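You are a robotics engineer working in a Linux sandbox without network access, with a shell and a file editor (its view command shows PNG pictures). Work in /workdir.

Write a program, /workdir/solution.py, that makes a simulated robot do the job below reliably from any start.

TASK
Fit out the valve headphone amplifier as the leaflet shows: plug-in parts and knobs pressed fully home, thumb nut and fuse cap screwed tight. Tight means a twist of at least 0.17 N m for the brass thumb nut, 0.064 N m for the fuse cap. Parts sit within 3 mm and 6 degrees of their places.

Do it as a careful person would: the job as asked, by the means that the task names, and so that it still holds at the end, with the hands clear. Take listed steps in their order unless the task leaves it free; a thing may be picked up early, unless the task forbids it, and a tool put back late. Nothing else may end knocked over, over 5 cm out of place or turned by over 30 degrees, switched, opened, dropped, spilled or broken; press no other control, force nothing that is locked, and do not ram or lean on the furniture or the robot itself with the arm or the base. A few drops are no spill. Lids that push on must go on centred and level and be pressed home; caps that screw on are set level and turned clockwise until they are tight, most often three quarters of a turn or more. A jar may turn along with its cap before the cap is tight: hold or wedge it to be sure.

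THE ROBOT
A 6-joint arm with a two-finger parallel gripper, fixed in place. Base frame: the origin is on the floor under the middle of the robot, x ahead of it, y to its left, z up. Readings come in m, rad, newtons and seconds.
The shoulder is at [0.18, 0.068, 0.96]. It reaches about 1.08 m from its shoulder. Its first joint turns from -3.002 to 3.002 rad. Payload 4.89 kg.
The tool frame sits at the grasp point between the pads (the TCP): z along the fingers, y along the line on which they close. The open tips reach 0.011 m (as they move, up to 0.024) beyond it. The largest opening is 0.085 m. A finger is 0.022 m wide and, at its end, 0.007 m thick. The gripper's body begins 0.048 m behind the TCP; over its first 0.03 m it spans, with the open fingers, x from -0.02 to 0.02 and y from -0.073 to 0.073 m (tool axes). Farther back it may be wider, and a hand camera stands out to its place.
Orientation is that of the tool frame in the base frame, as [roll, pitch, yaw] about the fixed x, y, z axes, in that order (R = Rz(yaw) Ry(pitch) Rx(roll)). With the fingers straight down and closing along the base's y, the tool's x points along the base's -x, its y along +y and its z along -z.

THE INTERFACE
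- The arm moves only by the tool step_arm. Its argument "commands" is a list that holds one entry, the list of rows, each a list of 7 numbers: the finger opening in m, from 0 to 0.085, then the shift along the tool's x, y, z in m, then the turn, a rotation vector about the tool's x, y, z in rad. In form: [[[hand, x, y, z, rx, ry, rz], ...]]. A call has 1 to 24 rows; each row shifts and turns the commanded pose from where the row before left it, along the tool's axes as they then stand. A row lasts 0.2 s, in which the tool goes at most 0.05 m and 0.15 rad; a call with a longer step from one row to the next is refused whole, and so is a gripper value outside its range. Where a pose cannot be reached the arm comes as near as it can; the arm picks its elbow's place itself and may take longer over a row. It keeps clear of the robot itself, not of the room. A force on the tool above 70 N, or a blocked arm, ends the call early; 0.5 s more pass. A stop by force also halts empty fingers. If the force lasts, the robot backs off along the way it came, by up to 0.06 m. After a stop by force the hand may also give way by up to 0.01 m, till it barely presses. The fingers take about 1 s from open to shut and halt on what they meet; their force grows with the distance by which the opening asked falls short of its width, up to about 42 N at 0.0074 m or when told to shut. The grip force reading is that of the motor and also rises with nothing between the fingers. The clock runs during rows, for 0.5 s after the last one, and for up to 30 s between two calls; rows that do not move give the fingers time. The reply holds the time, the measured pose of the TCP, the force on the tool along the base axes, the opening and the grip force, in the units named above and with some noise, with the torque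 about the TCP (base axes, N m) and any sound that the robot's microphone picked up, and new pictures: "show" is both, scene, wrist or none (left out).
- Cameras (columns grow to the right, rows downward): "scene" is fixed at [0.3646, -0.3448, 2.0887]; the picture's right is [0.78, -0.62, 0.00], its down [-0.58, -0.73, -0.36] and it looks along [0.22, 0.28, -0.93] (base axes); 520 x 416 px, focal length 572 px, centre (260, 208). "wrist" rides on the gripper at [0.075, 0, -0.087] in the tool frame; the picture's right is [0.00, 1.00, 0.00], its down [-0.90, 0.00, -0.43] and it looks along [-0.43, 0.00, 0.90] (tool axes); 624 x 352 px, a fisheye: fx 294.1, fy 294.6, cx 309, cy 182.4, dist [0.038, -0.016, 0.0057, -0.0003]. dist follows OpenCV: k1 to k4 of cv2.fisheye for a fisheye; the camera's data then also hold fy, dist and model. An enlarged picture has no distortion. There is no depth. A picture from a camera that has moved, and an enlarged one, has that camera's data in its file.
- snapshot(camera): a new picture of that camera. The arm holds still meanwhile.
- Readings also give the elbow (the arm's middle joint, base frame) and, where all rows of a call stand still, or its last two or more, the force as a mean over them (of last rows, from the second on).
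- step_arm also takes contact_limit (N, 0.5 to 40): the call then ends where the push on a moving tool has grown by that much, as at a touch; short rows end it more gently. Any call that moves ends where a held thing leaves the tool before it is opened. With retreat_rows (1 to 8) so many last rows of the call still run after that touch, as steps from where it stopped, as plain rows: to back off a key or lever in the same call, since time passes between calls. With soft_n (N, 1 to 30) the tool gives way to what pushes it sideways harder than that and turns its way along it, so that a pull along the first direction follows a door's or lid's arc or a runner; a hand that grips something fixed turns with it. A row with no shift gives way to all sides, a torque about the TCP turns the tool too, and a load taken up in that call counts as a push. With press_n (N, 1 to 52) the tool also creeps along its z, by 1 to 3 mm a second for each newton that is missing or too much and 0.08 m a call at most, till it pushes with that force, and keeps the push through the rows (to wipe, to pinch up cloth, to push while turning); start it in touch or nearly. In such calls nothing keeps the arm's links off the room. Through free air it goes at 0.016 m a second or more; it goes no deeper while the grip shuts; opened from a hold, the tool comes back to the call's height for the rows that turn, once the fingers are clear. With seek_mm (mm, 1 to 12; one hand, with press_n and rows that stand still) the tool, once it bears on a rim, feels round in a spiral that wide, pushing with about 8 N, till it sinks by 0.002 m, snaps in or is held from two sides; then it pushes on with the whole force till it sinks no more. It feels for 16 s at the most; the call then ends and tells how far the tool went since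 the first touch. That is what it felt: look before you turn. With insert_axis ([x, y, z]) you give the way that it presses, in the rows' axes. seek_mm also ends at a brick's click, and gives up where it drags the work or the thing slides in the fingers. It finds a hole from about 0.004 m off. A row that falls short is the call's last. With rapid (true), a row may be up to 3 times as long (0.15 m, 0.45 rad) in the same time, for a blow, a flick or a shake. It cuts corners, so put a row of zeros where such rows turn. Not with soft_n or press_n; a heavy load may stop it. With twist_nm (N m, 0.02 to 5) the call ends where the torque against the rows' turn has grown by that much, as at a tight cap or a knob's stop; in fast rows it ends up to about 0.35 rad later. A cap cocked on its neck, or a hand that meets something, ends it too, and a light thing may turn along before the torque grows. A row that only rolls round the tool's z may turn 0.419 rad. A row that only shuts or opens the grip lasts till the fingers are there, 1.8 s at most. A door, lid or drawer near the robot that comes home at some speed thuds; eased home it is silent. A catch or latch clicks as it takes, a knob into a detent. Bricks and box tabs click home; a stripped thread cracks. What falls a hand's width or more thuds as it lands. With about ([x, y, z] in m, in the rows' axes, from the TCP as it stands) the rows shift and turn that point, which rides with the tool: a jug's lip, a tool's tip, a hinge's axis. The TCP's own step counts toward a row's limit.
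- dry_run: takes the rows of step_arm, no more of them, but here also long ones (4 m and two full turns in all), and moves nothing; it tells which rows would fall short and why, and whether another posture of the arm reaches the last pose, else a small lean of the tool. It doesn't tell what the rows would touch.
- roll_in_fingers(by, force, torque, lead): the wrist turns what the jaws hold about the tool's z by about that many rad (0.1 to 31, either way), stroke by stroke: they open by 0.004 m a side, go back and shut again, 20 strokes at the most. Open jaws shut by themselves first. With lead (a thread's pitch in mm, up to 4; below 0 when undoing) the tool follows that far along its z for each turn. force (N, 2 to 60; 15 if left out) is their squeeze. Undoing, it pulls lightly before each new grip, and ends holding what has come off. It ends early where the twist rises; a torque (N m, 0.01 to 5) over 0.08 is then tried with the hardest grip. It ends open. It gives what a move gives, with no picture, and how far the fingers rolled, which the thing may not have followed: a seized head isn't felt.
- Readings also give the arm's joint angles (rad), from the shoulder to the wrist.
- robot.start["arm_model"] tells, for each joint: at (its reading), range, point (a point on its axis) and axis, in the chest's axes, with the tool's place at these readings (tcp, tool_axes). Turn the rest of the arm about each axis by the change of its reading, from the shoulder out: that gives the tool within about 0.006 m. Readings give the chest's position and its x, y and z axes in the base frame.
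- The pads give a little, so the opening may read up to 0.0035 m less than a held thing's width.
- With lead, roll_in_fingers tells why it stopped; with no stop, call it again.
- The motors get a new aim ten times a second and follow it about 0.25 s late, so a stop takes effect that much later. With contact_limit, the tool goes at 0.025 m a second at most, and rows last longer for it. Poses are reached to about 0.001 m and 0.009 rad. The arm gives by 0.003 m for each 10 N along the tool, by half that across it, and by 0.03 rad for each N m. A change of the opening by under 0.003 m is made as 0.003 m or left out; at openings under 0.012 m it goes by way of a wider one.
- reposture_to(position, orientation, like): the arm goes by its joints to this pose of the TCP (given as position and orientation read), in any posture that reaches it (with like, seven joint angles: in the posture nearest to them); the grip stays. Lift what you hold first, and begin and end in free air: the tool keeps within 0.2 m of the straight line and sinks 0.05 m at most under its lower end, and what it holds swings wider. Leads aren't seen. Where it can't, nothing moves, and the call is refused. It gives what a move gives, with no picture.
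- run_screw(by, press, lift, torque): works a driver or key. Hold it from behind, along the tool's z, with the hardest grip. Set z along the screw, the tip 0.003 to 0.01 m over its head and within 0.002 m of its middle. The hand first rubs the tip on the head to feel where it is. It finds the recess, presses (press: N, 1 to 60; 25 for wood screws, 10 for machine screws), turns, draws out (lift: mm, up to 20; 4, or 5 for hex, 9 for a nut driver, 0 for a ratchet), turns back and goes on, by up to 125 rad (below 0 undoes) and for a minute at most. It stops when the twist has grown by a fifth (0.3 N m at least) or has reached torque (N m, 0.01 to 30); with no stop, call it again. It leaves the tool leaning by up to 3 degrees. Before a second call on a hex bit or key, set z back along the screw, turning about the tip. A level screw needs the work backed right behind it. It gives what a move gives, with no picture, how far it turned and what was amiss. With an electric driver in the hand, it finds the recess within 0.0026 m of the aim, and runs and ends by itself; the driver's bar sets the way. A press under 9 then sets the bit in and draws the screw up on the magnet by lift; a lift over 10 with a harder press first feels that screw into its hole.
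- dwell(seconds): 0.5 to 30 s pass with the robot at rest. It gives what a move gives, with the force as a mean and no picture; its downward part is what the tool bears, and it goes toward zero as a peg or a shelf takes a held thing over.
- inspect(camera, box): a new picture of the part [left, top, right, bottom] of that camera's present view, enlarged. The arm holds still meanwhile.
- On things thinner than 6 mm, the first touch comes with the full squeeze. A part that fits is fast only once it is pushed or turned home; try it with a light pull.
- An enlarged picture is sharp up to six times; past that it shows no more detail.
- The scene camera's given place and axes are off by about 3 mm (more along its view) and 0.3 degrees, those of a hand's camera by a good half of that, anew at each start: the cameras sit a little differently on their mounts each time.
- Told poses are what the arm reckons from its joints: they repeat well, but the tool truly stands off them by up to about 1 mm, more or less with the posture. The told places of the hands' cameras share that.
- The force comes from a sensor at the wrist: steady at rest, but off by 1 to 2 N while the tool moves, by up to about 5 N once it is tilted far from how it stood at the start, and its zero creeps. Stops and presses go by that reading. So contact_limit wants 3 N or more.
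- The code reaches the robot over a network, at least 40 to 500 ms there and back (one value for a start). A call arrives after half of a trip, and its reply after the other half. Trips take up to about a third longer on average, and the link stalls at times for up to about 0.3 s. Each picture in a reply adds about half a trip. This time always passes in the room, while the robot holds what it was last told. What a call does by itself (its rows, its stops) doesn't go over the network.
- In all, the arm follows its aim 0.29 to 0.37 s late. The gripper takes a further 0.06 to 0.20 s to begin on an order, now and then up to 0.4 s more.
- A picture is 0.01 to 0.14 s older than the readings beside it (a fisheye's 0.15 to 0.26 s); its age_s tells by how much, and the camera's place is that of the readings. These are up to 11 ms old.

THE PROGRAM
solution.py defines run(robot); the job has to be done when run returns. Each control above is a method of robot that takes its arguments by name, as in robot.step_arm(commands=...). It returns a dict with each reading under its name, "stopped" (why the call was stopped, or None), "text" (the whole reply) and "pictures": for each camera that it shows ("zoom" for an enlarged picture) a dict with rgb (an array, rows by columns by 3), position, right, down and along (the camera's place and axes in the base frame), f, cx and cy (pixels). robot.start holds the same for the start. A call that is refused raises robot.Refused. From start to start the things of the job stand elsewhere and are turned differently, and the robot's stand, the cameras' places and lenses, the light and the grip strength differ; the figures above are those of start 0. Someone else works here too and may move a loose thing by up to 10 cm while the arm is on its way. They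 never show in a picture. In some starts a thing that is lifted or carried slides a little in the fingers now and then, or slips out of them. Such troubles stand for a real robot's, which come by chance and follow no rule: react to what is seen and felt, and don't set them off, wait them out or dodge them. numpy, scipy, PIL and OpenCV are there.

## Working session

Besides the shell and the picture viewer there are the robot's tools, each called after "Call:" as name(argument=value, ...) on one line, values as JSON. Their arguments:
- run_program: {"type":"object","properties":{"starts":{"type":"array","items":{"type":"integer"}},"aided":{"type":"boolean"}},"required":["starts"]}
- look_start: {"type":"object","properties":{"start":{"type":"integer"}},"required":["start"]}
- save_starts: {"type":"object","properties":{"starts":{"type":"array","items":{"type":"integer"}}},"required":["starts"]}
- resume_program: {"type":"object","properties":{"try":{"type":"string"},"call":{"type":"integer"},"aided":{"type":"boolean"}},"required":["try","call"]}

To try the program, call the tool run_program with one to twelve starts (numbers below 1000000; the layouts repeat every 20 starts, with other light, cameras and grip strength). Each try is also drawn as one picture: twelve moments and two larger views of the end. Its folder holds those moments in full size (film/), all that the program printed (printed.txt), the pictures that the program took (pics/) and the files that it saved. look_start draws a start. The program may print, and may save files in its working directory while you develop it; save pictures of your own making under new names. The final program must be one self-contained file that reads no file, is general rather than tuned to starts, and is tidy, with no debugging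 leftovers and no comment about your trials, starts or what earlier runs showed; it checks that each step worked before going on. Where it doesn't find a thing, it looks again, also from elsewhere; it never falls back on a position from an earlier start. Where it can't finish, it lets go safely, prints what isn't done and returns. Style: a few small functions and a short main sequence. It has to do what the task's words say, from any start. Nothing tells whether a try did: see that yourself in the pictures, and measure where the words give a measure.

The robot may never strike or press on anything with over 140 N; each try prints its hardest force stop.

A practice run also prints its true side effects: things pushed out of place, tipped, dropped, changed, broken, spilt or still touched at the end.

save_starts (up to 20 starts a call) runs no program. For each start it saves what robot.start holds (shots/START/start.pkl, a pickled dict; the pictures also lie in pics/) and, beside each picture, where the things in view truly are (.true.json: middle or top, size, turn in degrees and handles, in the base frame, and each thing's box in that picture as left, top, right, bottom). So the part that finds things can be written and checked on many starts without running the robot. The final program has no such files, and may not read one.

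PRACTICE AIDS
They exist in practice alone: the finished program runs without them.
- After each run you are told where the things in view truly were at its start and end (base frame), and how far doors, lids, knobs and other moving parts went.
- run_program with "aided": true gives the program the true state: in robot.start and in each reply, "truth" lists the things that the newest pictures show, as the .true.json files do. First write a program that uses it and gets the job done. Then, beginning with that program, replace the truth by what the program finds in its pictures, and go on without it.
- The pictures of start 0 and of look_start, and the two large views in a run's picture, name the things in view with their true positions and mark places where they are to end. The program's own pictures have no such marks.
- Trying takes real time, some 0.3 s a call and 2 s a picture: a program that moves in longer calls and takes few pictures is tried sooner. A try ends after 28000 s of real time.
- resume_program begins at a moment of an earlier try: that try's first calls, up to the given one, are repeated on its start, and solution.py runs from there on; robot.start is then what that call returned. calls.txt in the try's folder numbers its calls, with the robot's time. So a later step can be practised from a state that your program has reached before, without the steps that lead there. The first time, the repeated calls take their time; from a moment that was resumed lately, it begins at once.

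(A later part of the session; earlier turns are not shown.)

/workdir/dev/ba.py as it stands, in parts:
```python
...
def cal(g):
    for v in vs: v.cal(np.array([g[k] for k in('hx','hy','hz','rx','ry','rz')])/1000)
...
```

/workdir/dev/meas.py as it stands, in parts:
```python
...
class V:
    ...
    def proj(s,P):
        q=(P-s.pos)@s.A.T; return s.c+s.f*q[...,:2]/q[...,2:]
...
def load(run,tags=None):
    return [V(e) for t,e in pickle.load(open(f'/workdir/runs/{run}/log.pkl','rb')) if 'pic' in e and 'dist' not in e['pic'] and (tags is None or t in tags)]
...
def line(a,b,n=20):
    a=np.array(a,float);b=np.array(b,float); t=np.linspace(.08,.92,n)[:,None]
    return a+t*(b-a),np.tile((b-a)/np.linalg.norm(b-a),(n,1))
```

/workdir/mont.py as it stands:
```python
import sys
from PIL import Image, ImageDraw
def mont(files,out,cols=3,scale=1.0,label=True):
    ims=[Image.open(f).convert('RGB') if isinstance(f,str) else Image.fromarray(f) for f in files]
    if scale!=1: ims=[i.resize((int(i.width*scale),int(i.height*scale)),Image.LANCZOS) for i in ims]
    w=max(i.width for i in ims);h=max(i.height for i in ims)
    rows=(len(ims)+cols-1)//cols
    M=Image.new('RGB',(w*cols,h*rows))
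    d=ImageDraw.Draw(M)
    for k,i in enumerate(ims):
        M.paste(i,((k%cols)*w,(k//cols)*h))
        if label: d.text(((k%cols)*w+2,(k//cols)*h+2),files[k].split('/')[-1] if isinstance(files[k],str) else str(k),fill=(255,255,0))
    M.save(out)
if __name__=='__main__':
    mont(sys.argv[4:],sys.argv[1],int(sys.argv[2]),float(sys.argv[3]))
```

```bash
cd /workdir; d=$(ls -d runs/* | tail -1); echo $d; grep -v -E '^(up|over|near|lift|carry|away)' $d/printed.txt | cut -c1-620; python3 mont.py /tmp/a.png 6 0.52 $d/pics/*zoom.png
```

```text
runs/007_start4
at: t=7.3 p=[0.6074 0.0685 0.7878] err=[ 0.2 -0.3 -0.4] aerr=[ 0.0015 -0.0005  0.0015] F=[0.2, 0.1, -0.1] M=[-0.02, 0.05, 0.0] w=0.0723 g=0.1 stop=None
shut {}
   >> t: 9.3 | position: [0.6074, 0.0686, 0.788] | wrist_force: [0.2, 0.3, 0.0] | mean force: [0.11, 0.1, 0.1] | moment: [-0.05, 0.03, 0.0] | grip_width: 0.0561 | grip_force: 32.1 | keys ['mean force', "joints allow a turn about the tool's z of"]
   TRUTH [('amplifier chassis', [0.766, -0.008, 0.797], -88.0, 0, [0.74, 0.854]), ('transformer cover', [0.607, 0.07, 0.806], -110.0, 0, [0.78, 0.833])]
hover: t=16.6 p=[ 0.8167 -0.0078  0.9164] err=[ 0.4799 -0.1275  0.2   ] aerr=[ 0.0037 -0.0019  0.004 ] F=[-0.5, -0.1, -1.1] M=[0.03, -0.07, 0.03] w=0.0561 g=32.5 stop=None
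   TRUTH [('amplifier chassis', [0.766, -0.008, 0.797], -88.0, 0, [0.74, 0.854]), ('transformer cover', [0.816, -0.008, 0.895], -88.0, 0, [0.868, 0.921])]
hover: t=18.6 p=[ 0.8164 -0.0076  0.9057] err=[ 0.1799  0.0725 -0.5   ] aerr=[-0.0017  0.0019 -0.003 ] F=[0.1, -0.3, -1.6] M=[0.03, 0.0, 0.02] w=0.0561 g=32.0 stop=None
down: t=21.3 p=[ 0.8163 -0.0079  0.8683] err=[ 0.0799 -0.2275 28.1   ] aerr=[ 0.0001 -0.002  -0.    ] F=[0.1, -0.2, -0.1] M=[0.02, -0.04, -0.01] w=0.0561 g=32.2 stop=stopped in row 10: the force on the tool changed by as much as was asked; the commanded pose now lies on the row's line, as far along as the tool got
   >> t: 21.3 | position: [0.8163, -0.0079, 0.8683] | wrist_force: [0.1, -0.2, -0.1] | moment: [0.02, -0.04, -0.01] | grip_width: 0.0561 | grip_force: 32.2 | stopped in row 10: the force on the tool changed by as much as was asked; the commanded pose now lies on the row's line, as far along as the tool got | keys ["joints allow a turn about the tool's z of", 'stopped in row 10']
still {'press_n': 10, 'seek_mm': 3}
   >> t: 26.6 | position: [0.8164, -0.0067, 0.8382] | wrist_force: [0.0, -0.4, 0.0] | mean force: [0.08, -0.29, 4.21] | moment: [0.06, -0.03, 0.01] | grip_width: 0.0561 | grip_force: 32.3 | the tool went since the first touch: [0.0002, 0.001, -0.03] | stopped in row 5: it sank and bears again, or is held from two sides; the commanded pose is now the measured one | keys ['mean force', "joints allow a turn about the tool's z of", 'the tool went since the first touch', 'stopped in row 5']
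open {}
   >> t: 28.2 | position: [0.8164, -0.0067, 0.8382] | wrist_force: [0.2, -0.4, -0.2] | mean force: [0.03, -0.43, -0.12] | moment: [0.06, 0.03, -0.01] | grip_width: 0.0683 | grip_force: 0.1 | keys ['mean force', "joints allow a turn about the tool's z of"]
   TRUTH [('amplifier chassis', [0.766, -0.008, 0.797], -88.0, 0, [0.74, 0.854]), ('transformer cover', [0.815, -0.007, 0.816], -88.0, 0, [0.79, 0.843])]
at: t=37.3 p=[ 0.5532 -0.1288  0.7666] err=[ 0.     -0.6    -0.1944] aerr=[ 0.0007 -0.002  -0.002 ] F=[-0.5, 0.5, 0.1] M=[-0.05, -0.08, 0.01] w=0.0413 g=0.0 stop=None
shut {}
   >> t: 39.3 | position: [0.5532, -0.1288, 0.7667] | wrist_force: [-0.3, 0.5, 0.3] | mean force: [-0.35, 0.28, 0.18] | moment: [-0.08, -0.06, 0.0] | grip_width: 0.0251 | grip_force: 32.9 | keys ['mean force', "joints allow a turn about the tool's z of"]
   TRUTH [('amplifier chassis', [0.766, -0.008, 0.797], -88.0, 0, [0.74, 0.854]), ('brass thumb nut', [0.553, -0.128, 0.787], 38.0, 0, [0.78, 0.794])]
hover: t=47.6 p=[ 0.8166 -0.0083  0.8936] err=[ 0.3799 -0.6275 -0.1944] aerr=[ 0.0005 -0.002  -0.003 ] F=[-0.2, -0.2, -0.3] M=[0.04, 0.0, -0.02] w=0.0251 g=32.2 stop=None
   TRUTH [('amplifier chassis', [0.766, -0.008, 0.797], -88.0, 0, [0.74, 0.854]), ('brass thumb nut', [0.817, -0.008, 0.874], 38.0, 0, [0.867, 0.881])]
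hover: t=49.6 p=[ 0.8157 -0.008   0.8846] err=[-0.5201 -0.3275  0.8056] aerr=[ 0.0005 -0.002  -0.003 ] F=[0.3, 0.0, -0.1] M=[0.0, 0.05, 0.02] w=0.0251 g=32.6 stop=None
still {'press_n': 8, 'seek_mm': 3}
   >> t: 55.5 | position: [0.8159, -0.0064, 0.875] | wrist_force: [0.5, 0.4, 0.6] | mean force: [-0.56, 1.73, 6.76] | moment: [0.0, 0.06, 0.01] | grip_width: 0.0251 | grip_force: 33.2 | the tool went since the first touch: [-0.0001, 0.0006, -0.0041] | stopped in row 5: it sank and bears again, or is held from two sides; the commanded pose is now the measured one | keys ['mean force', "joints allow a turn about the tool's z of", 'the tool went since the first touch', 'stopped in row 5']
   TRUTH [('amplifier chassis', [0.766, -0.008, 0.797], -88.0, 0, [0.74, 0.854]), ('brass thumb nut', [0.816, -0.006, 0.856], 38.0, 0, [0.849, 0.863])]
roll
   >> t: 99.3 | position: [0.8153, -0.0066, 0.8731] | wrist_force: [0.3, -0.1, -0.1] | mean force: [0.32, 0.05, -0.24] | moment: [0.01, 0.03, 0.01] | grip_width: 0.0376 | grip_force: 0.1 | fingers rolled: 12.008 | strokes: 5 | keys ['mean force', 'fingers rolled', 'strokes']
   TRUTH [('amplifier chassis', [0.766, -0.008, 0.797], -88.0, 0, [0.74, 0.854]), ('brass thumb nut', [0.816, -0.006, 0.854], 73.0, 0, [0.847, 0.861])]
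roll
   >> t: 152.4 | position: [0.8157, -0.0063, 0.8713] | wrist_force: [-0.3, 0.0, -0.7] | mean force: [0.01, 0.13, -0.53] | moment: [-0.01, -0.05, -0.01] | grip_width: 0.0376 | grip_force: 0.0 | fingers rolled: 12.008 | strokes: 5 | keys ['mean force', 'fingers rolled', 'strokes']
   TRUTH [('amplifier chassis', [0.766, -0.008, 0.797], -88.0, 0, [0.74, 0.854]), ('brass thumb nut', [0.816, -0.006, 0.852], 107.0, 0, [0.845, 0.859])]
roll
   >> t: 204.8 | position: [0.8154, -0.0062, 0.8705] | wrist_force: [0.2, -0.3, -0.2] | mean force: [0.36, -0.21, -0.2] | moment: [0.06, 0.06, -0.01] | grip_width: 0.038 | grip_force: 0.0 | fingers rolled: 12.008 | strokes: 5 | keys ['mean force', 'fingers rolled', 'strokes']
   TRUTH [('amplifier chassis', [0.766, -0.008, 0.797], -88.0, 0, [0.74, 0.854]), ('brass thumb nut', [0.816, -0.006, 0.85], 142.0, 0, [0.843, 0.857])]
roll
   >> t: 230.1 | position: [0.8152, -0.0063, 0.8707] | wrist_force: [0.1, -0.1, -0.6] | mean force: [0.07, 0.07, -0.54] | moment: [0.0, 0.0, 0.0] | grip_width: 0.038 | grip_force: 0.1 | fingers rolled: 1.868 | strokes: 3 | stopped: the twist at the wrist rose to the torque asked for | keys ['mean force', 'fingers rolled', 'strokes']
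   TRUTH [('amplifier chassis', [0.766, -0.008, 0.797], -88.0, 0, [0.74, 0.854]), ('brass thumb nut', [0.816, -0.006, 0.85], 16.0, 0, [0.843, 0.857])]
open {}
   >> t: 231.8 | position: [0.8152, -0.0064, 0.8707] | wrist_force: [0.1, 0.2, -0.7] | mean force: [0.06, 0.04, -0.53] | moment: [-0.03, 0.01, -0.01] | grip_width: 0.038 | grip_force: 0.1 | keys ['mean force', "joints allow a turn about the tool's z of"]
   TRUTH [('amplifier chassis', [0.766, -0.008, 0.797], -88.0, 0, [0.74, 0.854]), ('brass thumb nut', [0.816, -0.006, 0.85], 16.0, 0, [0.843, 0.857])]
at: t=240.5 p=[0.6456 0.2385 0.8104] err=[ 0.4 -0.3  0.1] aerr=[-0.0015 -0.0021  0.006 ] F=[0.0, -0.3, 0.0] M=[0.04, 0.0, 0.0] w=0.0221 g=0.0 stop=None
shut {}
   >> t: 242.3 | position: [0.6456, 0.2385, 0.8103] | wrist_force: [-0.4, -0.3, 0.0] | mean force: [-0.29, -0.3, 0.01] | moment: [0.04, -0.05, 0.0] | grip_width: 0.0063 | grip_force: 32.0 | keys ['mean force', "joints allow a turn about the tool's z of"]
   TRUTH [('amplifier chassis', [0.766, -0.008, 0.797], -88.0, 0, [0.74, 0.854]), ('fuse', [0.644, 0.239, 0.818], -90.0, 2, [0.802, 0.834])]
hover: t=250.5 p=[ 0.7519 -0.0095  0.8732] err=[-0.3584  0.3837 -0.1   ] aerr=[ 0.0016  0.0001 -0.004 ] F=[0.2, -0.1, -0.3] M=[0.01, 0.02, 0.0] w=0.0063 g=31.6 stop=None
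   TRUTH [('amplifier chassis', [0.766, -0.008, 0.797], -88.0, 0, [0.74, 0.854]), ('fuse', [0.752, -0.009, 0.841], -91.0, 2, [0.825, 0.857])]
hover: t=252.4 p=[ 0.7522 -0.0095  0.8639] err=[-0.0584  0.3837  0.6   ] aerr=[0.0016 0.0001 0.005 ] F=[-0.2, 0.3, 0.2] M=[-0.03, -0.02, 0.0] w=0.0063 g=31.4 stop=None
still {'press_n': 8, 'seek_mm': 3}
   >> t: 259.6 | position: [0.7523, -0.0075, 0.8388] | wrist_force: [-0.3, -0.6, 0.2] | mean force: [-0.2, 1.67, 5.85] | moment: [0.02, -0.06, -0.02] | grip_width: 0.0063 | grip_force: 31.8 | the tool went since the first touch: [0.0004, 0.0019, -0.0001] | stopped in row 5: it sank and bears again, or is held from two sides; the commanded pose is now the measured one | keys ['mean force', "joints allow a turn about the tool's z of", 'the tool went since the first touch', 'stopped in row 5']
open {}
   >> t: 261.2 | position: [0.7523, -0.0075, 0.8389] | wrist_force: [-0.1, -0.2, -0.1] | mean force: [-0.26, -0.36, -0.14] | moment: [0.02, -0.01, -0.01] | grip_width: 0.0182 | grip_force: 0.1 | keys ['mean force', "joints allow a turn about the tool's z of"]
   TRUTH [('amplifier chassis', [0.766, -0.008, 0.797], -88.0, 0, [0.74, 0.854]), ('fuse', [0.752, -0.009, 0.807], -91.0, 0, [0.791, 0.823])]
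at: t=270.3 p=[ 0.8004 -0.2864  0.7741] err=[-0.8    -0.2     0.1889] aerr=[ 0.0016  0.0001 -0.005 ] F=[-0.2, 0.5, -0.4] M=[-0.07, -0.01, -0.01] w=0.038 g=0.0 stop=None
shut {}
   >> t: 272.3 | position: [0.8004, -0.2864, 0.7741] | wrist_force: [-0.3, 0.5, -0.2] | mean force: [-0.25, 0.19, -0.29] | moment: [-0.06, -0.02, -0.01] | grip_width: 0.0221 | grip_force: 33.1 | keys ['mean force', "joints allow a turn about the tool's z of"]
   TRUTH [('amplifier chassis', [0.766, -0.008, 0.797], -88.0, 0, [0.74, 0.854]), ('fuse cap', [0.803, -0.286, 0.792], 161.0, 0, [0.78, 0.804])]
hover: t=280.2 p=[ 0.7528 -0.0101  0.8697] err=[ 0.5416 -0.2163 -0.2111] aerr=[0.0016 0.0001 0.004 ] F=[0.0, 0.0, 0.4] M=[0.02, 0.0, -0.01] w=0.0221 g=32.1 stop=None
   TRUTH [('amplifier chassis', [0.766, -0.008, 0.797], -88.0, 0, [0.74, 0.854]), ('fuse cap', [0.753, -0.01, 0.848], 161.0, 0, [0.836, 0.86])]
hover: t=282.1 p=[ 0.7518 -0.0099  0.8596] err=[-0.4584 -0.0163 -0.3111] aerr=[0.0016 0.0001 0.004 ] F=[0.1, 0.1, 0.2] M=[-0.01, 0.0, 0.01] w=0.0221 g=33.1 stop=None
still {'press_n': 8, 'seek_mm': 3}
   >> t: 289.4 | position: [0.7509, -0.0087, 0.8418] | wrist_force: [0.9, -0.5, 0.6] | mean force: [-1.48, 1.3, 6.27] | moment: [0.07, -0.03, -0.02] | grip_width: 0.0221 | grip_force: 32.7 | the tool went since the first touch: [-0.0009, 0.001, -0.0036] | stopped in row 5: it sank and bears again, or is held from two sides; the commanded pose is now the measured one | keys ['mean force', "joints allow a turn about the tool's z of", 'the tool went since the first touch', 'stopped in row 5']
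   TRUTH [('amplifier chassis', [0.766, -0.008, 0.797], -88.0, 0, [0.74, 0.854]), ('fuse cap', [0.752, -0.009, 0.82], 161.0, 0, [0.808, 0.832])]
roll
   >> t: 309.5 | position: [0.7518, -0.0088, 0.84] | wrist_force: [-0.1, 0.2, 0.1] | mean force: [-0.34, 0.27, -0.12] | moment: [-0.02, -0.02, -0.01] | grip_width: 0.0327 | grip_force: 0.1 | fingers rolled: 6.004 | strokes: 3 | keys ['mean force', 'fingers rolled', 'strokes']
   TRUTH [('amplifier chassis', [0.766, -0.008, 0.797], -88.0, 0, [0.74, 0.854]), ('fuse cap', [0.752, -0.009, 0.818], 176.0, 0, [0.806, 0.83])]
roll
   >> t: 338.6 | position: [0.7519, -0.0086, 0.8384] | wrist_force: [-0.1, -0.4, -0.7] | mean force: [-0.25, -0.41, -0.49] | moment: [0.06, -0.03, -0.01] | grip_width: 0.0333 | grip_force: 0.1 | fingers rolled: 6.004 | strokes: 3 | keys ['mean force', 'fingers rolled', 'strokes']
   TRUTH [('amplifier chassis', [0.766, -0.008, 0.797], -88.0, 0, [0.74, 0.854]), ('fuse cap', [0.752, -0.009, 0.816], -171.0, 0, [0.804, 0.828])]
roll
   >> t: 360.8 | position: [0.752, -0.0086, 0.8387] | wrist_force: [-0.1, -0.1, -0.7] | mean force: [-0.17, -0.01, -0.53] | moment: [0.02, -0.01, -0.03] | grip_width: 0.0333 | grip_force: 0.2 | fingers rolled: 0.157 | strokes: 2 | stopped: the twist at the wrist rose to the torque asked for | keys ['mean force', 'fingers rolled', 'strokes']
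   TRUTH [('amplifier chassis', [0.766, -0.008, 0.797], -88.0, 0, [0.74, 0.854]), ('fuse cap', [0.752, -0.009, 0.816], 167.0, 0, [0.804, 0.828])]
open {}
   >> t: 362.5 | position: [0.752, -0.0087, 0.8387] | wrist_force: [0.1, 0.1, -0.6] | mean force: [-0.15, -0.02, -0.47] | moment: [-0.02, 0.02, -0.03] | grip_width: 0.0333 | grip_force: 0.0 | keys ['mean force', "joints allow a turn about the tool's z of"]
   TRUTH [('amplifier chassis', [0.766, -0.008, 0.797], -88.0, 0, [0.74, 0.854]), ('fuse cap', [0.752, -0.009, 0.816], 167.0, 0, [0.804, 0.828])]
```

View /tmp/a.png

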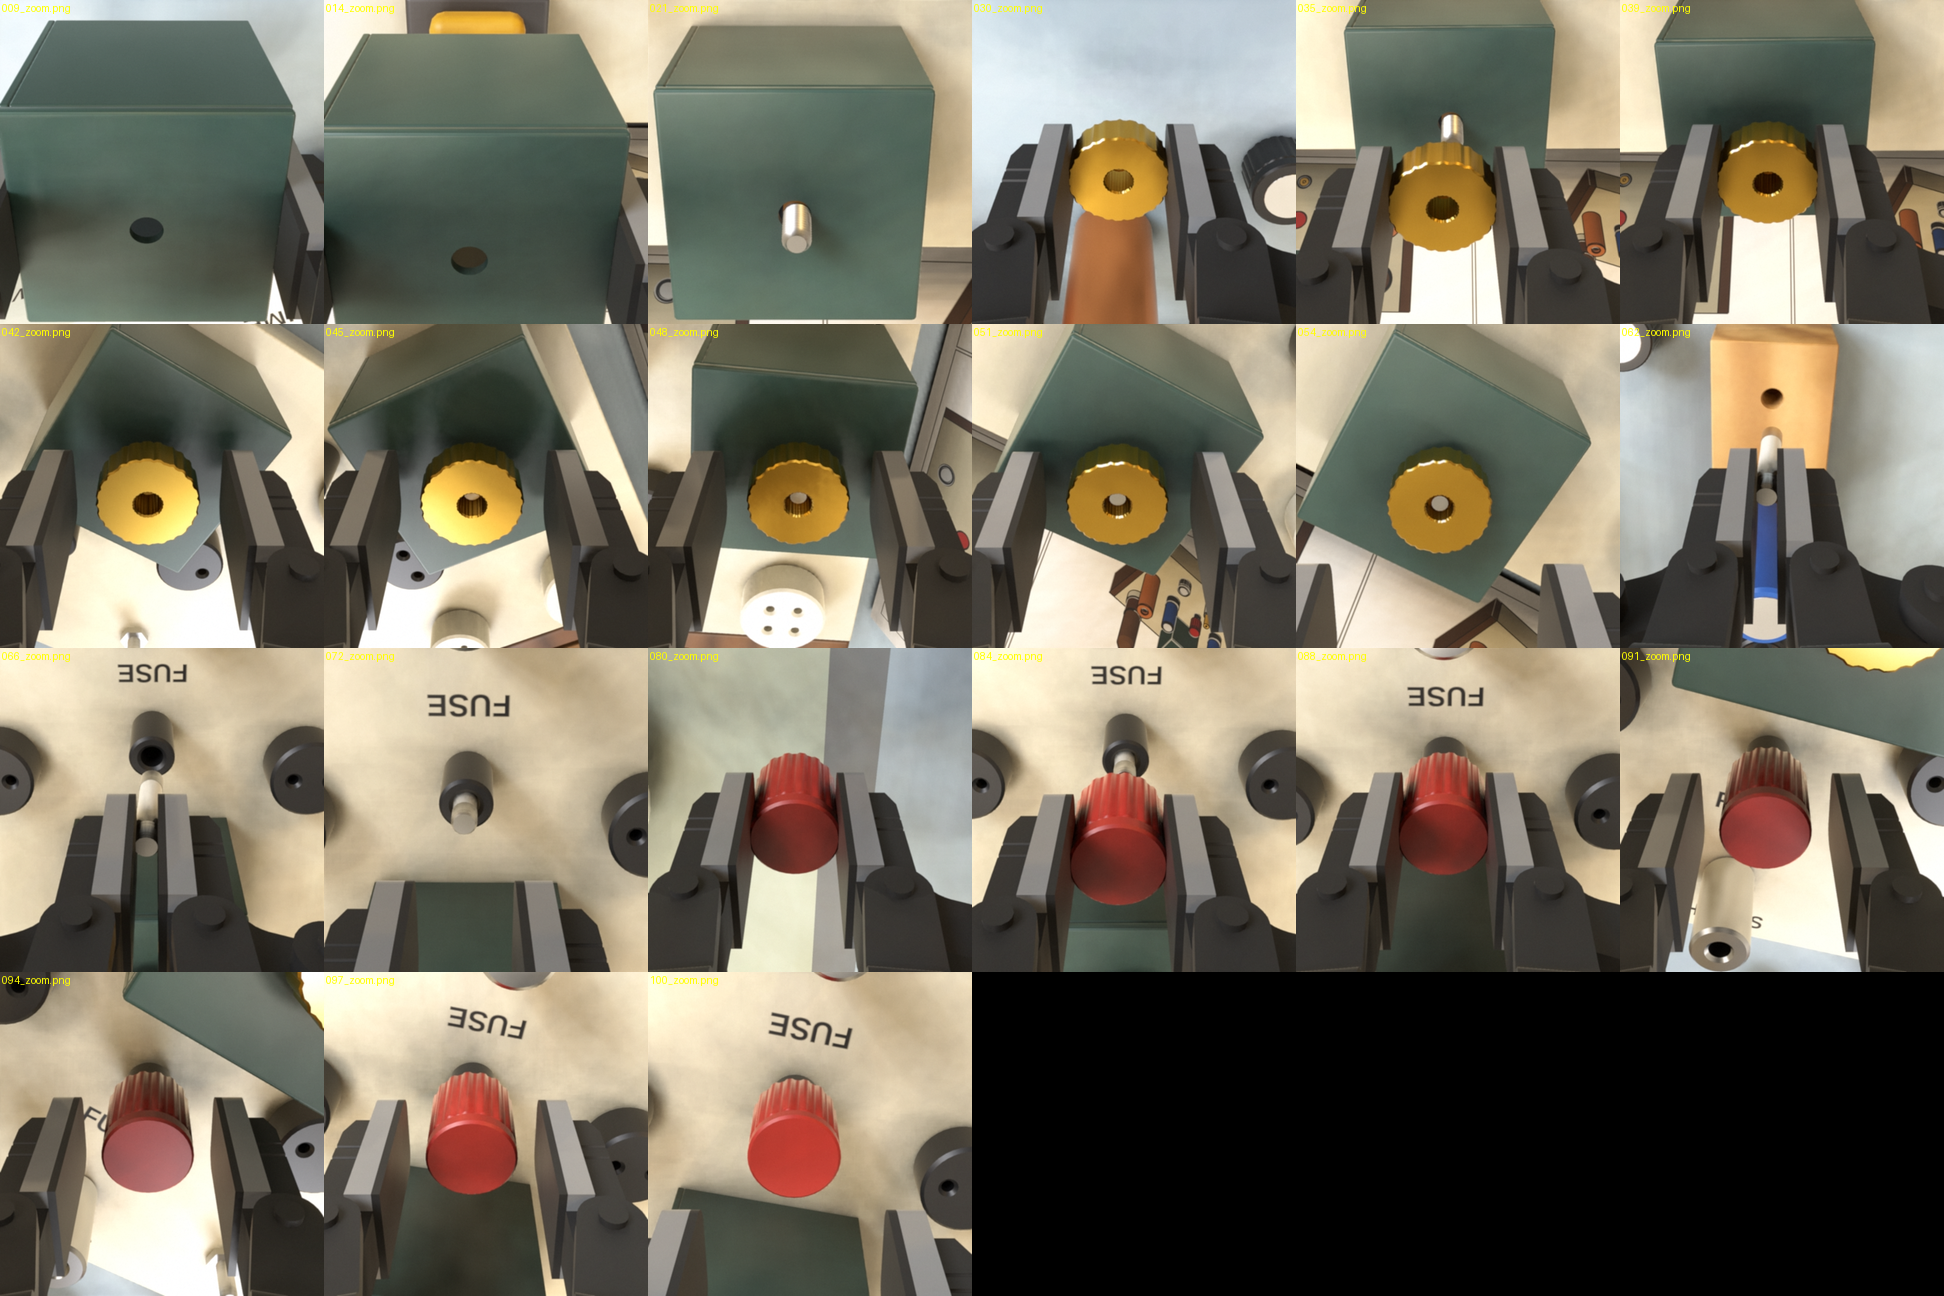

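```bash
cd /workdir/dev; cat > /tmp/s4.py <<'EOF'
import sys; sys.path.insert(0,'/workdir/dev')
from side import *
vs=load('007_start4')
ims=[]
for k in (3,6,11,13,14,17):
    v=vs[k]; v.cal(H); R=v.e['R'];p=v.e['p']; res=0.1; hw=30; z0=-25
    u,z=np.meshgrid(np.arange(-hw,hw,res),np.arange(z0,35,res))
    P=p+(u[...,None]*R[:,1]+z[...,None]*R[:,2]+11*R[:,0])/1000
    m=v.proj(P).astype(np.float32); im=cv2.remap(v.rgb,m[...,0],m[...,1],cv2.INTER_CUBIC); im=(255*(im/255.)**0.55).astype(np.uint8); ov=im.copy()
    for g in range(-300,301,5):
        x=int(round((hw+g)/res)); cv2.line(ov,(x,0),(x,900),(0,0,255) if g else (255,0,0),1); y=int(round((g-z0)/res)); cv2.line(ov,(0,y),(900,y),(0,0,255) if g else (255,0,0),1)
    ims.append(cv2.addWeighted(im,0.7,ov,0.3,0)); print(v.e['w'], R.T@(v.pos0-p)*1000, (v.A0@R).round(4).tolist())
mont(ims,'/tmp/a.png',3)
EOF
python3 /tmp/s4.py
cat >> ba.py <<'EOF'
for k,(v,(q,n,ok)) in enumerate(zip(vs,obs)):
    if ok.sum()<150: continue
    f=lambda x:((v.proj(P[ok]+np.r_[x[:2],0]/1000)-q[ok])*n[ok]).sum(1)/v.f*240
    r=least_squares(f,np.zeros(2),loss='cauchy',f_scale=0.2); print(k,v.e['p'],np.degrees(np.arctan2(v.e['R'][0,1]*-1,v.e['R'][1,1])).round(),ok.sum(),r.x)
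EOF
python3 ba.py | tail -32
```

```text
0.0251 [ 75.119  -1.229 -86.828] [[-0.0001, 1.0, 0.0001], [-0.9026, 0.0, -0.4305], [-0.4305, -0.0002, 0.9026]]
0.0376 [ 74.406   1.217 -86.907] [[-0.0006, 1.0, -0.0014], [-0.903, -0.0011, -0.4296], [-0.4296, 0.001, 0.903]]
0.0063 [ 75.313  -1.383 -86.998] [[-0.0013, 1.0, 0.0001], [-0.9017, -0.0011, -0.4324], [-0.4324, -0.0006, 0.9017]]
0.0182 [ 75.152  -0.992 -86.694] [[-0.0021, 1.0, 0.0002], [-0.902, -0.0018, -0.4317], [-0.4317, -0.0011, 0.902]]
0.0221 [ 75.174  -1.238 -86.902] [[-0.0008, 1.0, 0.0011], [-0.9025, -0.0003, -0.4308], [-0.4308, -0.0014, 0.9025]]
0.0327 [ 74.423   1.185 -87.35 ] [[-0.0011, 1.0, -0.0011], [-0.903, -0.0015, -0.4296], [-0.4296, 0.0005, 0.903]]
5 5609 0.8913544567522222
4 7634 0.2711743213535451
3 8260 0.1610873629311151
2 8190 0.14598696553117102
1.5 7575 0.12650948358153682
1 6924 0.10856297924336752
0.8 6595 0.10512936122931067
{'ox': np.float64(766.25), 'oy': np.float64(-9.41), 'oz': 0, 'yaw': np.float64(-88.02), 'hx': np.float64(1.58), 'hy': np.float64(1.06), 'hz': np.float64(1.34), 'rx': np.float64(0.26), 'ry': np.float64(-2.78), 'rz': np.float64(0.98), 'deck': np.float64(789.84), 'W': np.float64(128.26), 'D': 90, 'lu': np.float64(100.08), 'lv': np.float64(55.06), 'lz': np.float64(805.19), 'lr': np.float64(17.69), 'lp': np.float64(5.81), 'lq': np.float64(5.82), 'lh': np.float64(1.58), 'su': np.float64(107.99), 'sv': np.float64(-8.03), 'sz': np.float64(805.19), 'sr': np.float64(13.19), 'sp': np.float64(4.2), 'sq': np.float64(4.21), 'sh': np.float64(1.19), 'cu': np.float64(52.01), 'cv': np.float64(-1.88), 'cz': np.float64(804.43), 'cr': np.float64(13.39), 'cp': np.float64(6.0), 'ch': np.float64(1.59), 'fv': np.float64(-13.88), 'fz': np.float64(811.71), 'fr': np.float64(6.87), 'jv': np.float64(-64.34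), 'jz': np.float64(822.52), 'jr': np.float64(8.36), 'jh': 3.5, 'tv': 58, 'tw': 25, 'td': 25}
0 [ 0.772 -0.008  0.933] -0.0 254 [-0.21   0.057]
5 [ 0.767 -0.004  0.933] 75.0 287 [-0.151  0.064]
10 [ 0.763 -0.004  0.933] 137.0 259 [ 0.04  -0.052]
15 [ 0.735 -0.029  0.928] 35.0 212 [-0.111 -0.017]
20 [ 0.696 -0.008  0.915] -0.0 189 [ 0.088 -0.151]
25 [0.735 0.013 0.928] -34.0 202 [-0.266  0.064]
30 [ 0.768 -0.014  0.932] -75.0 294 [-0.018 -0.162]
35 [ 0.762 -0.011  0.932] -132.0 281 [0.126 0.001]
40 [ 0.769 -0.013  0.932] -58.0 299 [ 0.014 -0.043]
45 [ 0.767 -0.008  1.   ] -0.0 313 [0.011 0.002]
47 [ 0.766 -0.008  0.92 ] -0.0 199 [-0.023 -0.169]
48 [0.785 0.072 0.9  ] -0.0 165 [-0.004  0.007]
49 [ 0.787 -0.088  0.9  ] 0.0 188 [0.048 0.004]
50 [ 0.766 -0.008  0.921] 90.0 278 [0.013 0.036]
51 [ 0.766 -0.008  0.92 ] -90.0 252 [0.096 0.002]
52 [ 0.735 -0.008  0.919] 172.0 164 [-0.259 -0.107]
53 [ 0.735 -0.009  0.919] 172.0 190 [0.075 0.069]
54 [ 0.727 -0.037  0.916] 168.0 220 [0.11  0.159]
```

View /tmp/a.png

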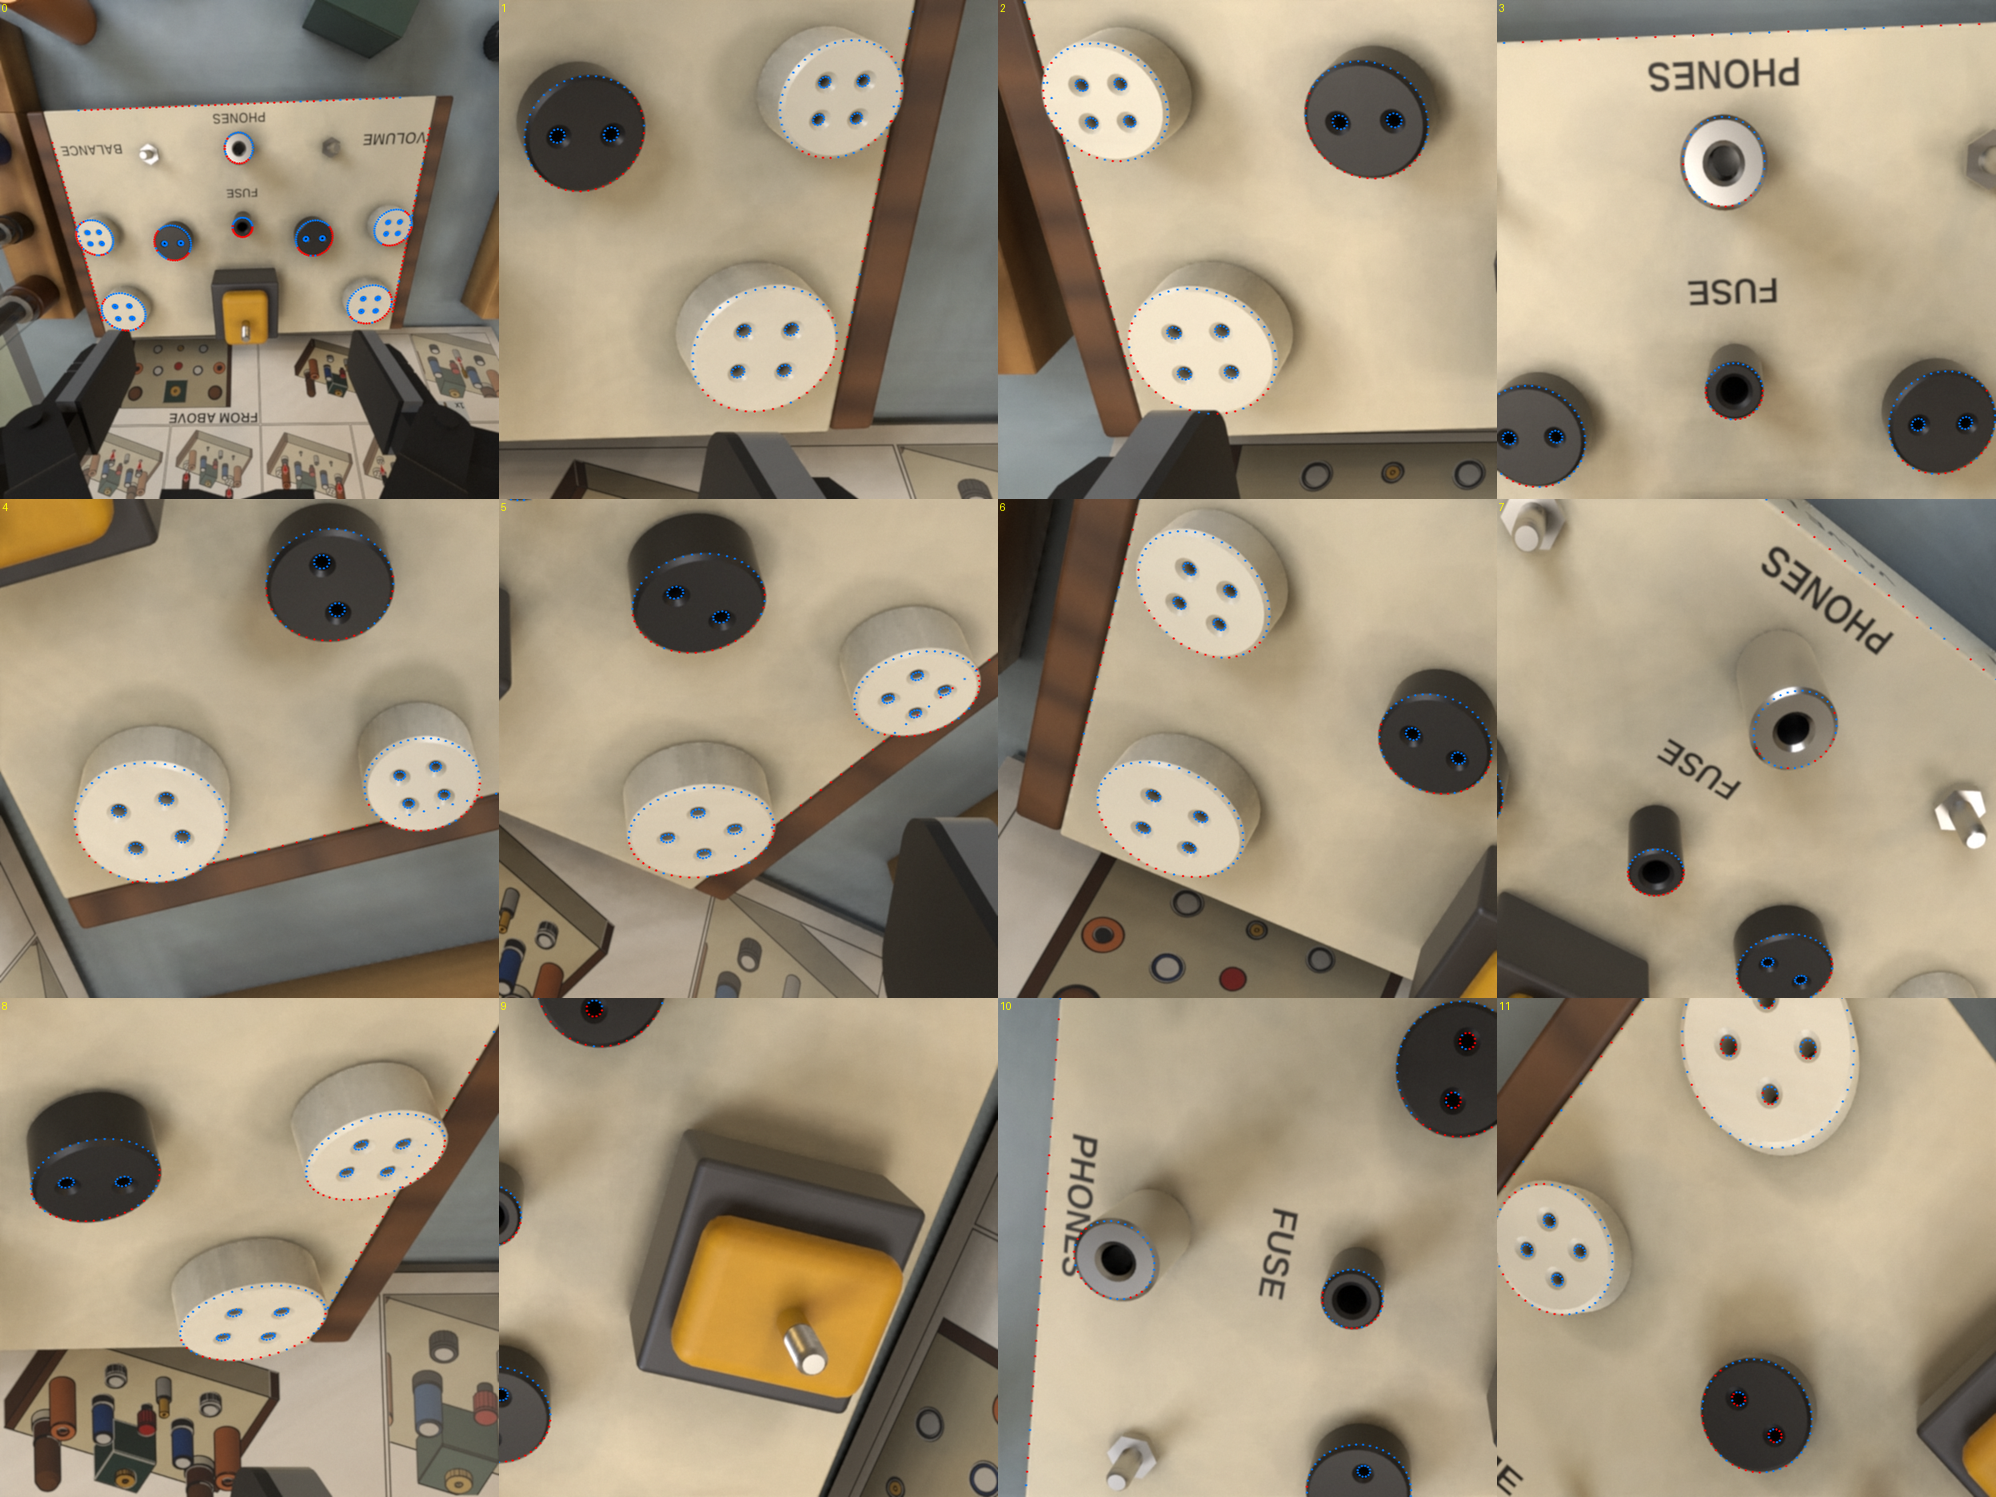

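```bash
cd /workdir/dev; cat > /tmp/s5.py <<'EOF'
import sys; sys.path.insert(0,'/workdir/dev')
from meas import *
a=0.4449; M=np.array([[0,1,0],[-np.cos(a),0,-np.sin(a)],[-np.sin(a),0,np.cos(a)]])
for run in('005_start4','007_start4'):
  for v in load(run)[::4]:
    R=v.A0.T@M
    print(v.e['p'], ((v.pos0-v.e['p']-R@[0.075,0,-0.087])*1000).round(1),(Rot.from_matrix(R@v.e['R'].T).as_rotvec()*1000).round(1), (Rot.from_matrix(v.e['R'].T@R).as_rotvec()*1000).round(1))
for s in range(20):
    st=pickle.load(open(f'/workdir/shots/{s}/start.pkl','rb')); w=st['pictures']['wrist']
    R0=Rot.from_euler('xyz',st['orientation']).as_matrix(); R=np.array([w['right'],w['down'],w['along']]).T@M
    print(s,((w['position']-st['position']-R@[0.075,0,-0.087])*1000).round(1),(Rot.from_matrix(R0.T@Rot.from_matrix(R).as_matrix()).as_rotvec()*1000).round(1),w['f'],w['fy'],w['cx'],w['cy'],w['dist'],w['rgb'].shape,st['arm_model']['point'][0],st['arm_model']['range'][6])
EOF
python3 /tmp/s5.py; python3 /tmp/s4.py >/dev/null
```

```text
[ 0.772 -0.008  0.933] [-0.2 -1.4  0.1] [-1.2  0.1 -0.3] [1.2 0.1 0.3]
[ 0.772 -0.008  0.933] [-0.2 -1.4  0.1] [-1.2  0.1 -0.4] [1.2 0.1 0.4]
[ 0.767 -0.004  0.933] [ 0.  -1.1  0.4] [-0.5 -1.7 -1.8] [1.8 0.  1.8]
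[ 0.763 -0.004  0.933] [ 0.1 -1.4 -0.1] [-1.2 -0.8 -0.6] [-0.3  1.4  0.6]
[ 0.735 -0.029  0.928] [-0.  -1.4  0.4] [-0.4 -0.7 -0.8] [ 0.9 -0.4  0.5]
[ 0.696 -0.008  0.915] [-0.1 -1.4  0.1] [-0.6 -1.6 -0.4] [ 0.8 -1.6  0. ]
[ 0.696 -0.008  0.915] [-0.1 -1.4  0.2] [-0.7 -1.7 -0.3] [ 0.7 -1.7 -0.1]
[0.735 0.013 0.928] [-0.4 -1.4  0.1] [-0.7 -2.  -0.2] [-0.4 -2.   0.3]
[ 0.768 -0.014  0.932] [ 0.  -1.4  0.4] [-0.6 -1.4 -0.9] [-1.2 -1.   0.9]
[ 0.762 -0.011  0.932] [ 0.3 -1.1  0.1] [-1.1 -1.8 -0.6] [-2.1  0.4  0.6]
[ 0.769 -0.013  0.932] [ 0.1 -1.4  0.3] [-1.  -1.7 -2.1] [-0.9 -1.8  2.1]
[ 0.769 -0.013  0.932] [ 0.1 -1.4  0.3] [-1.  -1.7 -2.2] [-0.9 -1.8  2.2]
[0.812 0.24  0.962] [-0.2 -1.2  0.7] [ 0.1 -1.7  0.6] [-0.1 -1.7 -0.6]
[0.668 0.205 0.953] [ 0.  -1.6  0.1] [-1.7 -1.6 -2.2] [3.1 0.1 0.5]
[0.61  0.275 0.938] [-0.2 -1.   0.1] [-1.3 -0.8 -1.1] [ 0.9 -1.5  0.7]
[0.658 0.07  0.929] [-0.1 -1.1 -0.2] [ 0.1 -1.9 -0.2] [-0.1 -1.9  0.2]
[ 0.585 -0.165  0.942] [-0.1 -1.5 -0.3] [ 0.1 -1.5 -0.3] [ 1.  -1.1 -0.3]
[ 0.549 -0.034  0.92 ] [-0.2 -1.4 -0. ] [-1.4 -0.7 -1.6] [ 1.3 -1.5  1.1]
[ 0.852 -0.285  0.917] [ 0.2 -1.4  0.2] [-2.  -2.3 -1.4] [ 2.  -2.4  1.4]
[0.608 0.07  0.828] [-0.1 -1.4  0.2] [-0.8 -0.1 -0.7] [ 0.7 -0.4  0.7]
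[ 0.817 -0.008  0.894] [ 0.  -1.3  0.4] [-1.5 -0.7 -1.2] [ 1.5 -0.7  1.2]
[ 0.815 -0.006  0.871] [ 0.2 -1.4  0. ] [-2.  -1.2 -1.3] [-0.9 -2.2  1.2]
[ 0.752 -0.009  0.873] [ 0.3 -1.5  0.2] [-1.3 -1.8  0.1] [ 1.4 -1.8 -0.1]
[ 0.751 -0.009  0.842] [ 0.  -1.4  0.3] [-0.8 -0.8 -0.8] [ 0.8 -0.8  0.8]
[ 0.752 -0.009  0.889] [-0.2 -1.3  0.2] [-1.  -1.3  0.4] [ 1.3 -1.1 -0.5]
0 [ 0.7  0.7 -0.2] [-0.   0.8 -0.8] 294.1 294.6 309.0 182.4 [ 0.038 -0.016  0.006 -0.   ] (352, 624, 3) [0.06, 0.0, 0.0] [-3.05433, 3.05433]
1 [1.3 0.2 0.1] [-0.6 -0.6 -0.3] 294.1 294.6 309.0 182.4 [ 0.038 -0.016  0.006 -0.   ] (352, 624, 3) [0.06, 0.0, 0.0] [-3.05433, 3.05433]
2 [ 0.9 -0.9  0. ] [ 0.8 -0.7 -0. ] 294.1 294.6 309.0 182.4 [ 0.038 -0.016  0.006 -0.   ] (352, 624, 3) [0.06, 0.0, 0.0] [-3.05433, 3.05433]
3 [-1.3  0.1 -0. ] [ 2.1  1.7 -0. ] 294.1 294.6 309.0 182.4 [ 0.038 -0.016  0.006 -0.   ] (352, 624, 3) [0.06, 0.0, 0.0] [-3.05433, 3.05433]
4 [ 0.1 -1.6  0.3] [ 0.9 -2.   0.2] 294.1 294.6 309.0 182.4 [ 0.038 -0.016  0.006 -0.   ] (352, 624, 3) [0.06, 0.0, 0.0] [-3.05433, 3.05433]
5 [-0.8  0.3  0.1] [0.9 0.1 0. ] 294.1 294.6 309.0 182.4 [ 0.038 -0.016  0.006 -0.   ] (352, 624, 3) [0.06, 0.0, 0.0] [-3.05433, 3.05433]
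6 [-0.4 -1.3  0.3] [ 0.2 -0.3  0.4] 294.1 294.6 309.0 182.4 [ 0.038 -0.016  0.006 -0.   ] (352, 624, 3) [0.06, 0.0, 0.0] [-3.05433, 3.05433]
7 [ 0.4 -0.4 -0.2] [ 2.1 -2.5 -0. ] 294.1 294.6 309.0 182.4 [ 0.038 -0.016  0.006 -0.   ] (352, 624, 3) [0.06, 0.0, 0.0] [-3.05433, 3.05433]
8 [-0.7 -1.5  0.2] [-0.2 -0.4  0.9] 294.1 294.6 309.0 182.4 [ 0.038 -0.016  0.006 -0.   ] (352, 624, 3) [0.06, 0.0, 0.0] [-3.05433, 3.05433]
9 [-1.1 -1.  -0. ] [-0.1  1.4  1.7] 294.1 294.6 309.0 182.4 [ 0.038 -0.016  0.006 -0.   ] (352, 624, 3) [0.06, 0.0, 0.0] [-3.05433, 3.05433]
10 [ 0.9  1.2 -0. ] [-0.1 -1.  -0.2] 294.1 294.6 309.0 182.4 [ 0.038 -0.016  0.006 -0.   ] (352, 624, 3) [0.06, 0.0, 0.0] [-3.05433, 3.05433]
11 [-0.8  0.7  0.1] [-1.7  0.2 -0.8] 294.1 294.6 309.0 182.4 [ 0.038 -0.016  0.006 -0.   ] (352, 624, 3) [0.06, 0.0, 0.0] [-3.05433, 3.05433]
12 [ 1.3 -0.7 -0. ] [-0.5  0.2  0.1] 294.1 294.6 309.0 182.4 [ 0.038 -0.016  0.006 -0.   ] (352, 624, 3) [0.06, 0.0, 0.0] [-3.05433, 3.05433]
13 [ 0.7  0.3 -0.1] [ 1.2  1.1 -1.2] 294.1 294.6 309.0 182.4 [ 0.038 -0.016  0.006 -0.   ] (352, 624, 3) [0.06, 0.0, 0.0] [-3.05433, 3.05433]
14 [ 0.9 -0.   0.2] [0.2 0.1 1.1] 294.1 294.6 309.0 182.4 [ 0.038 -0.016  0.006 -0.   ] (352, 624, 3) [0.06, 0.0, 0.0] [-3.05433, 3.05433]
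15 [ 1.1 -1.   0.1] [-1.5 -1.4 -1.2] 294.1 294.6 309.0 182.4 [ 0.038 -0.016  0.006 -0.   ] (352, 624, 3) [0.06, 0.0, 0.0] [-3.05433, 3.05433]
16 [-0.9  0.1 -0. ] [ 0.3 -1.8  0.1] 294.1 294.6 309.0 182.4 [ 0.038 -0.016  0.006 -0.   ] (352, 624, 3) [0.06, 0.0, 0.0] [-3.05433, 3.05433]
17 [ 0.7 -0.5  0.2] [ 1.4 -0.5 -0.7] 294.1 294.6 309.0 182.4 [ 0.038 -0.016  0.006 -0.   ] (352, 624, 3) [0.06, 0.0, 0.0] [-3.05433, 3.05433]
18 [-1.  -0.9 -0.1] [ 1.1  2.1 -0.7] 294.1 294.6 309.0 182.4 [ 0.038 -0.016  0.006 -0.   ] (352, 624, 3) [0.06, 0.0, 0.0] [-3.05433, 3.05433]
19 [-1.3 -0.  -0.1] [ 0.7  0.4 -0.3] 294.1 294.6 309.0 182.4 [ 0.038 -0.016  0.006 -0.   ] (352, 624, 3) [0.06, 0.0, 0.0] [-3.05433, 3.05433]
```

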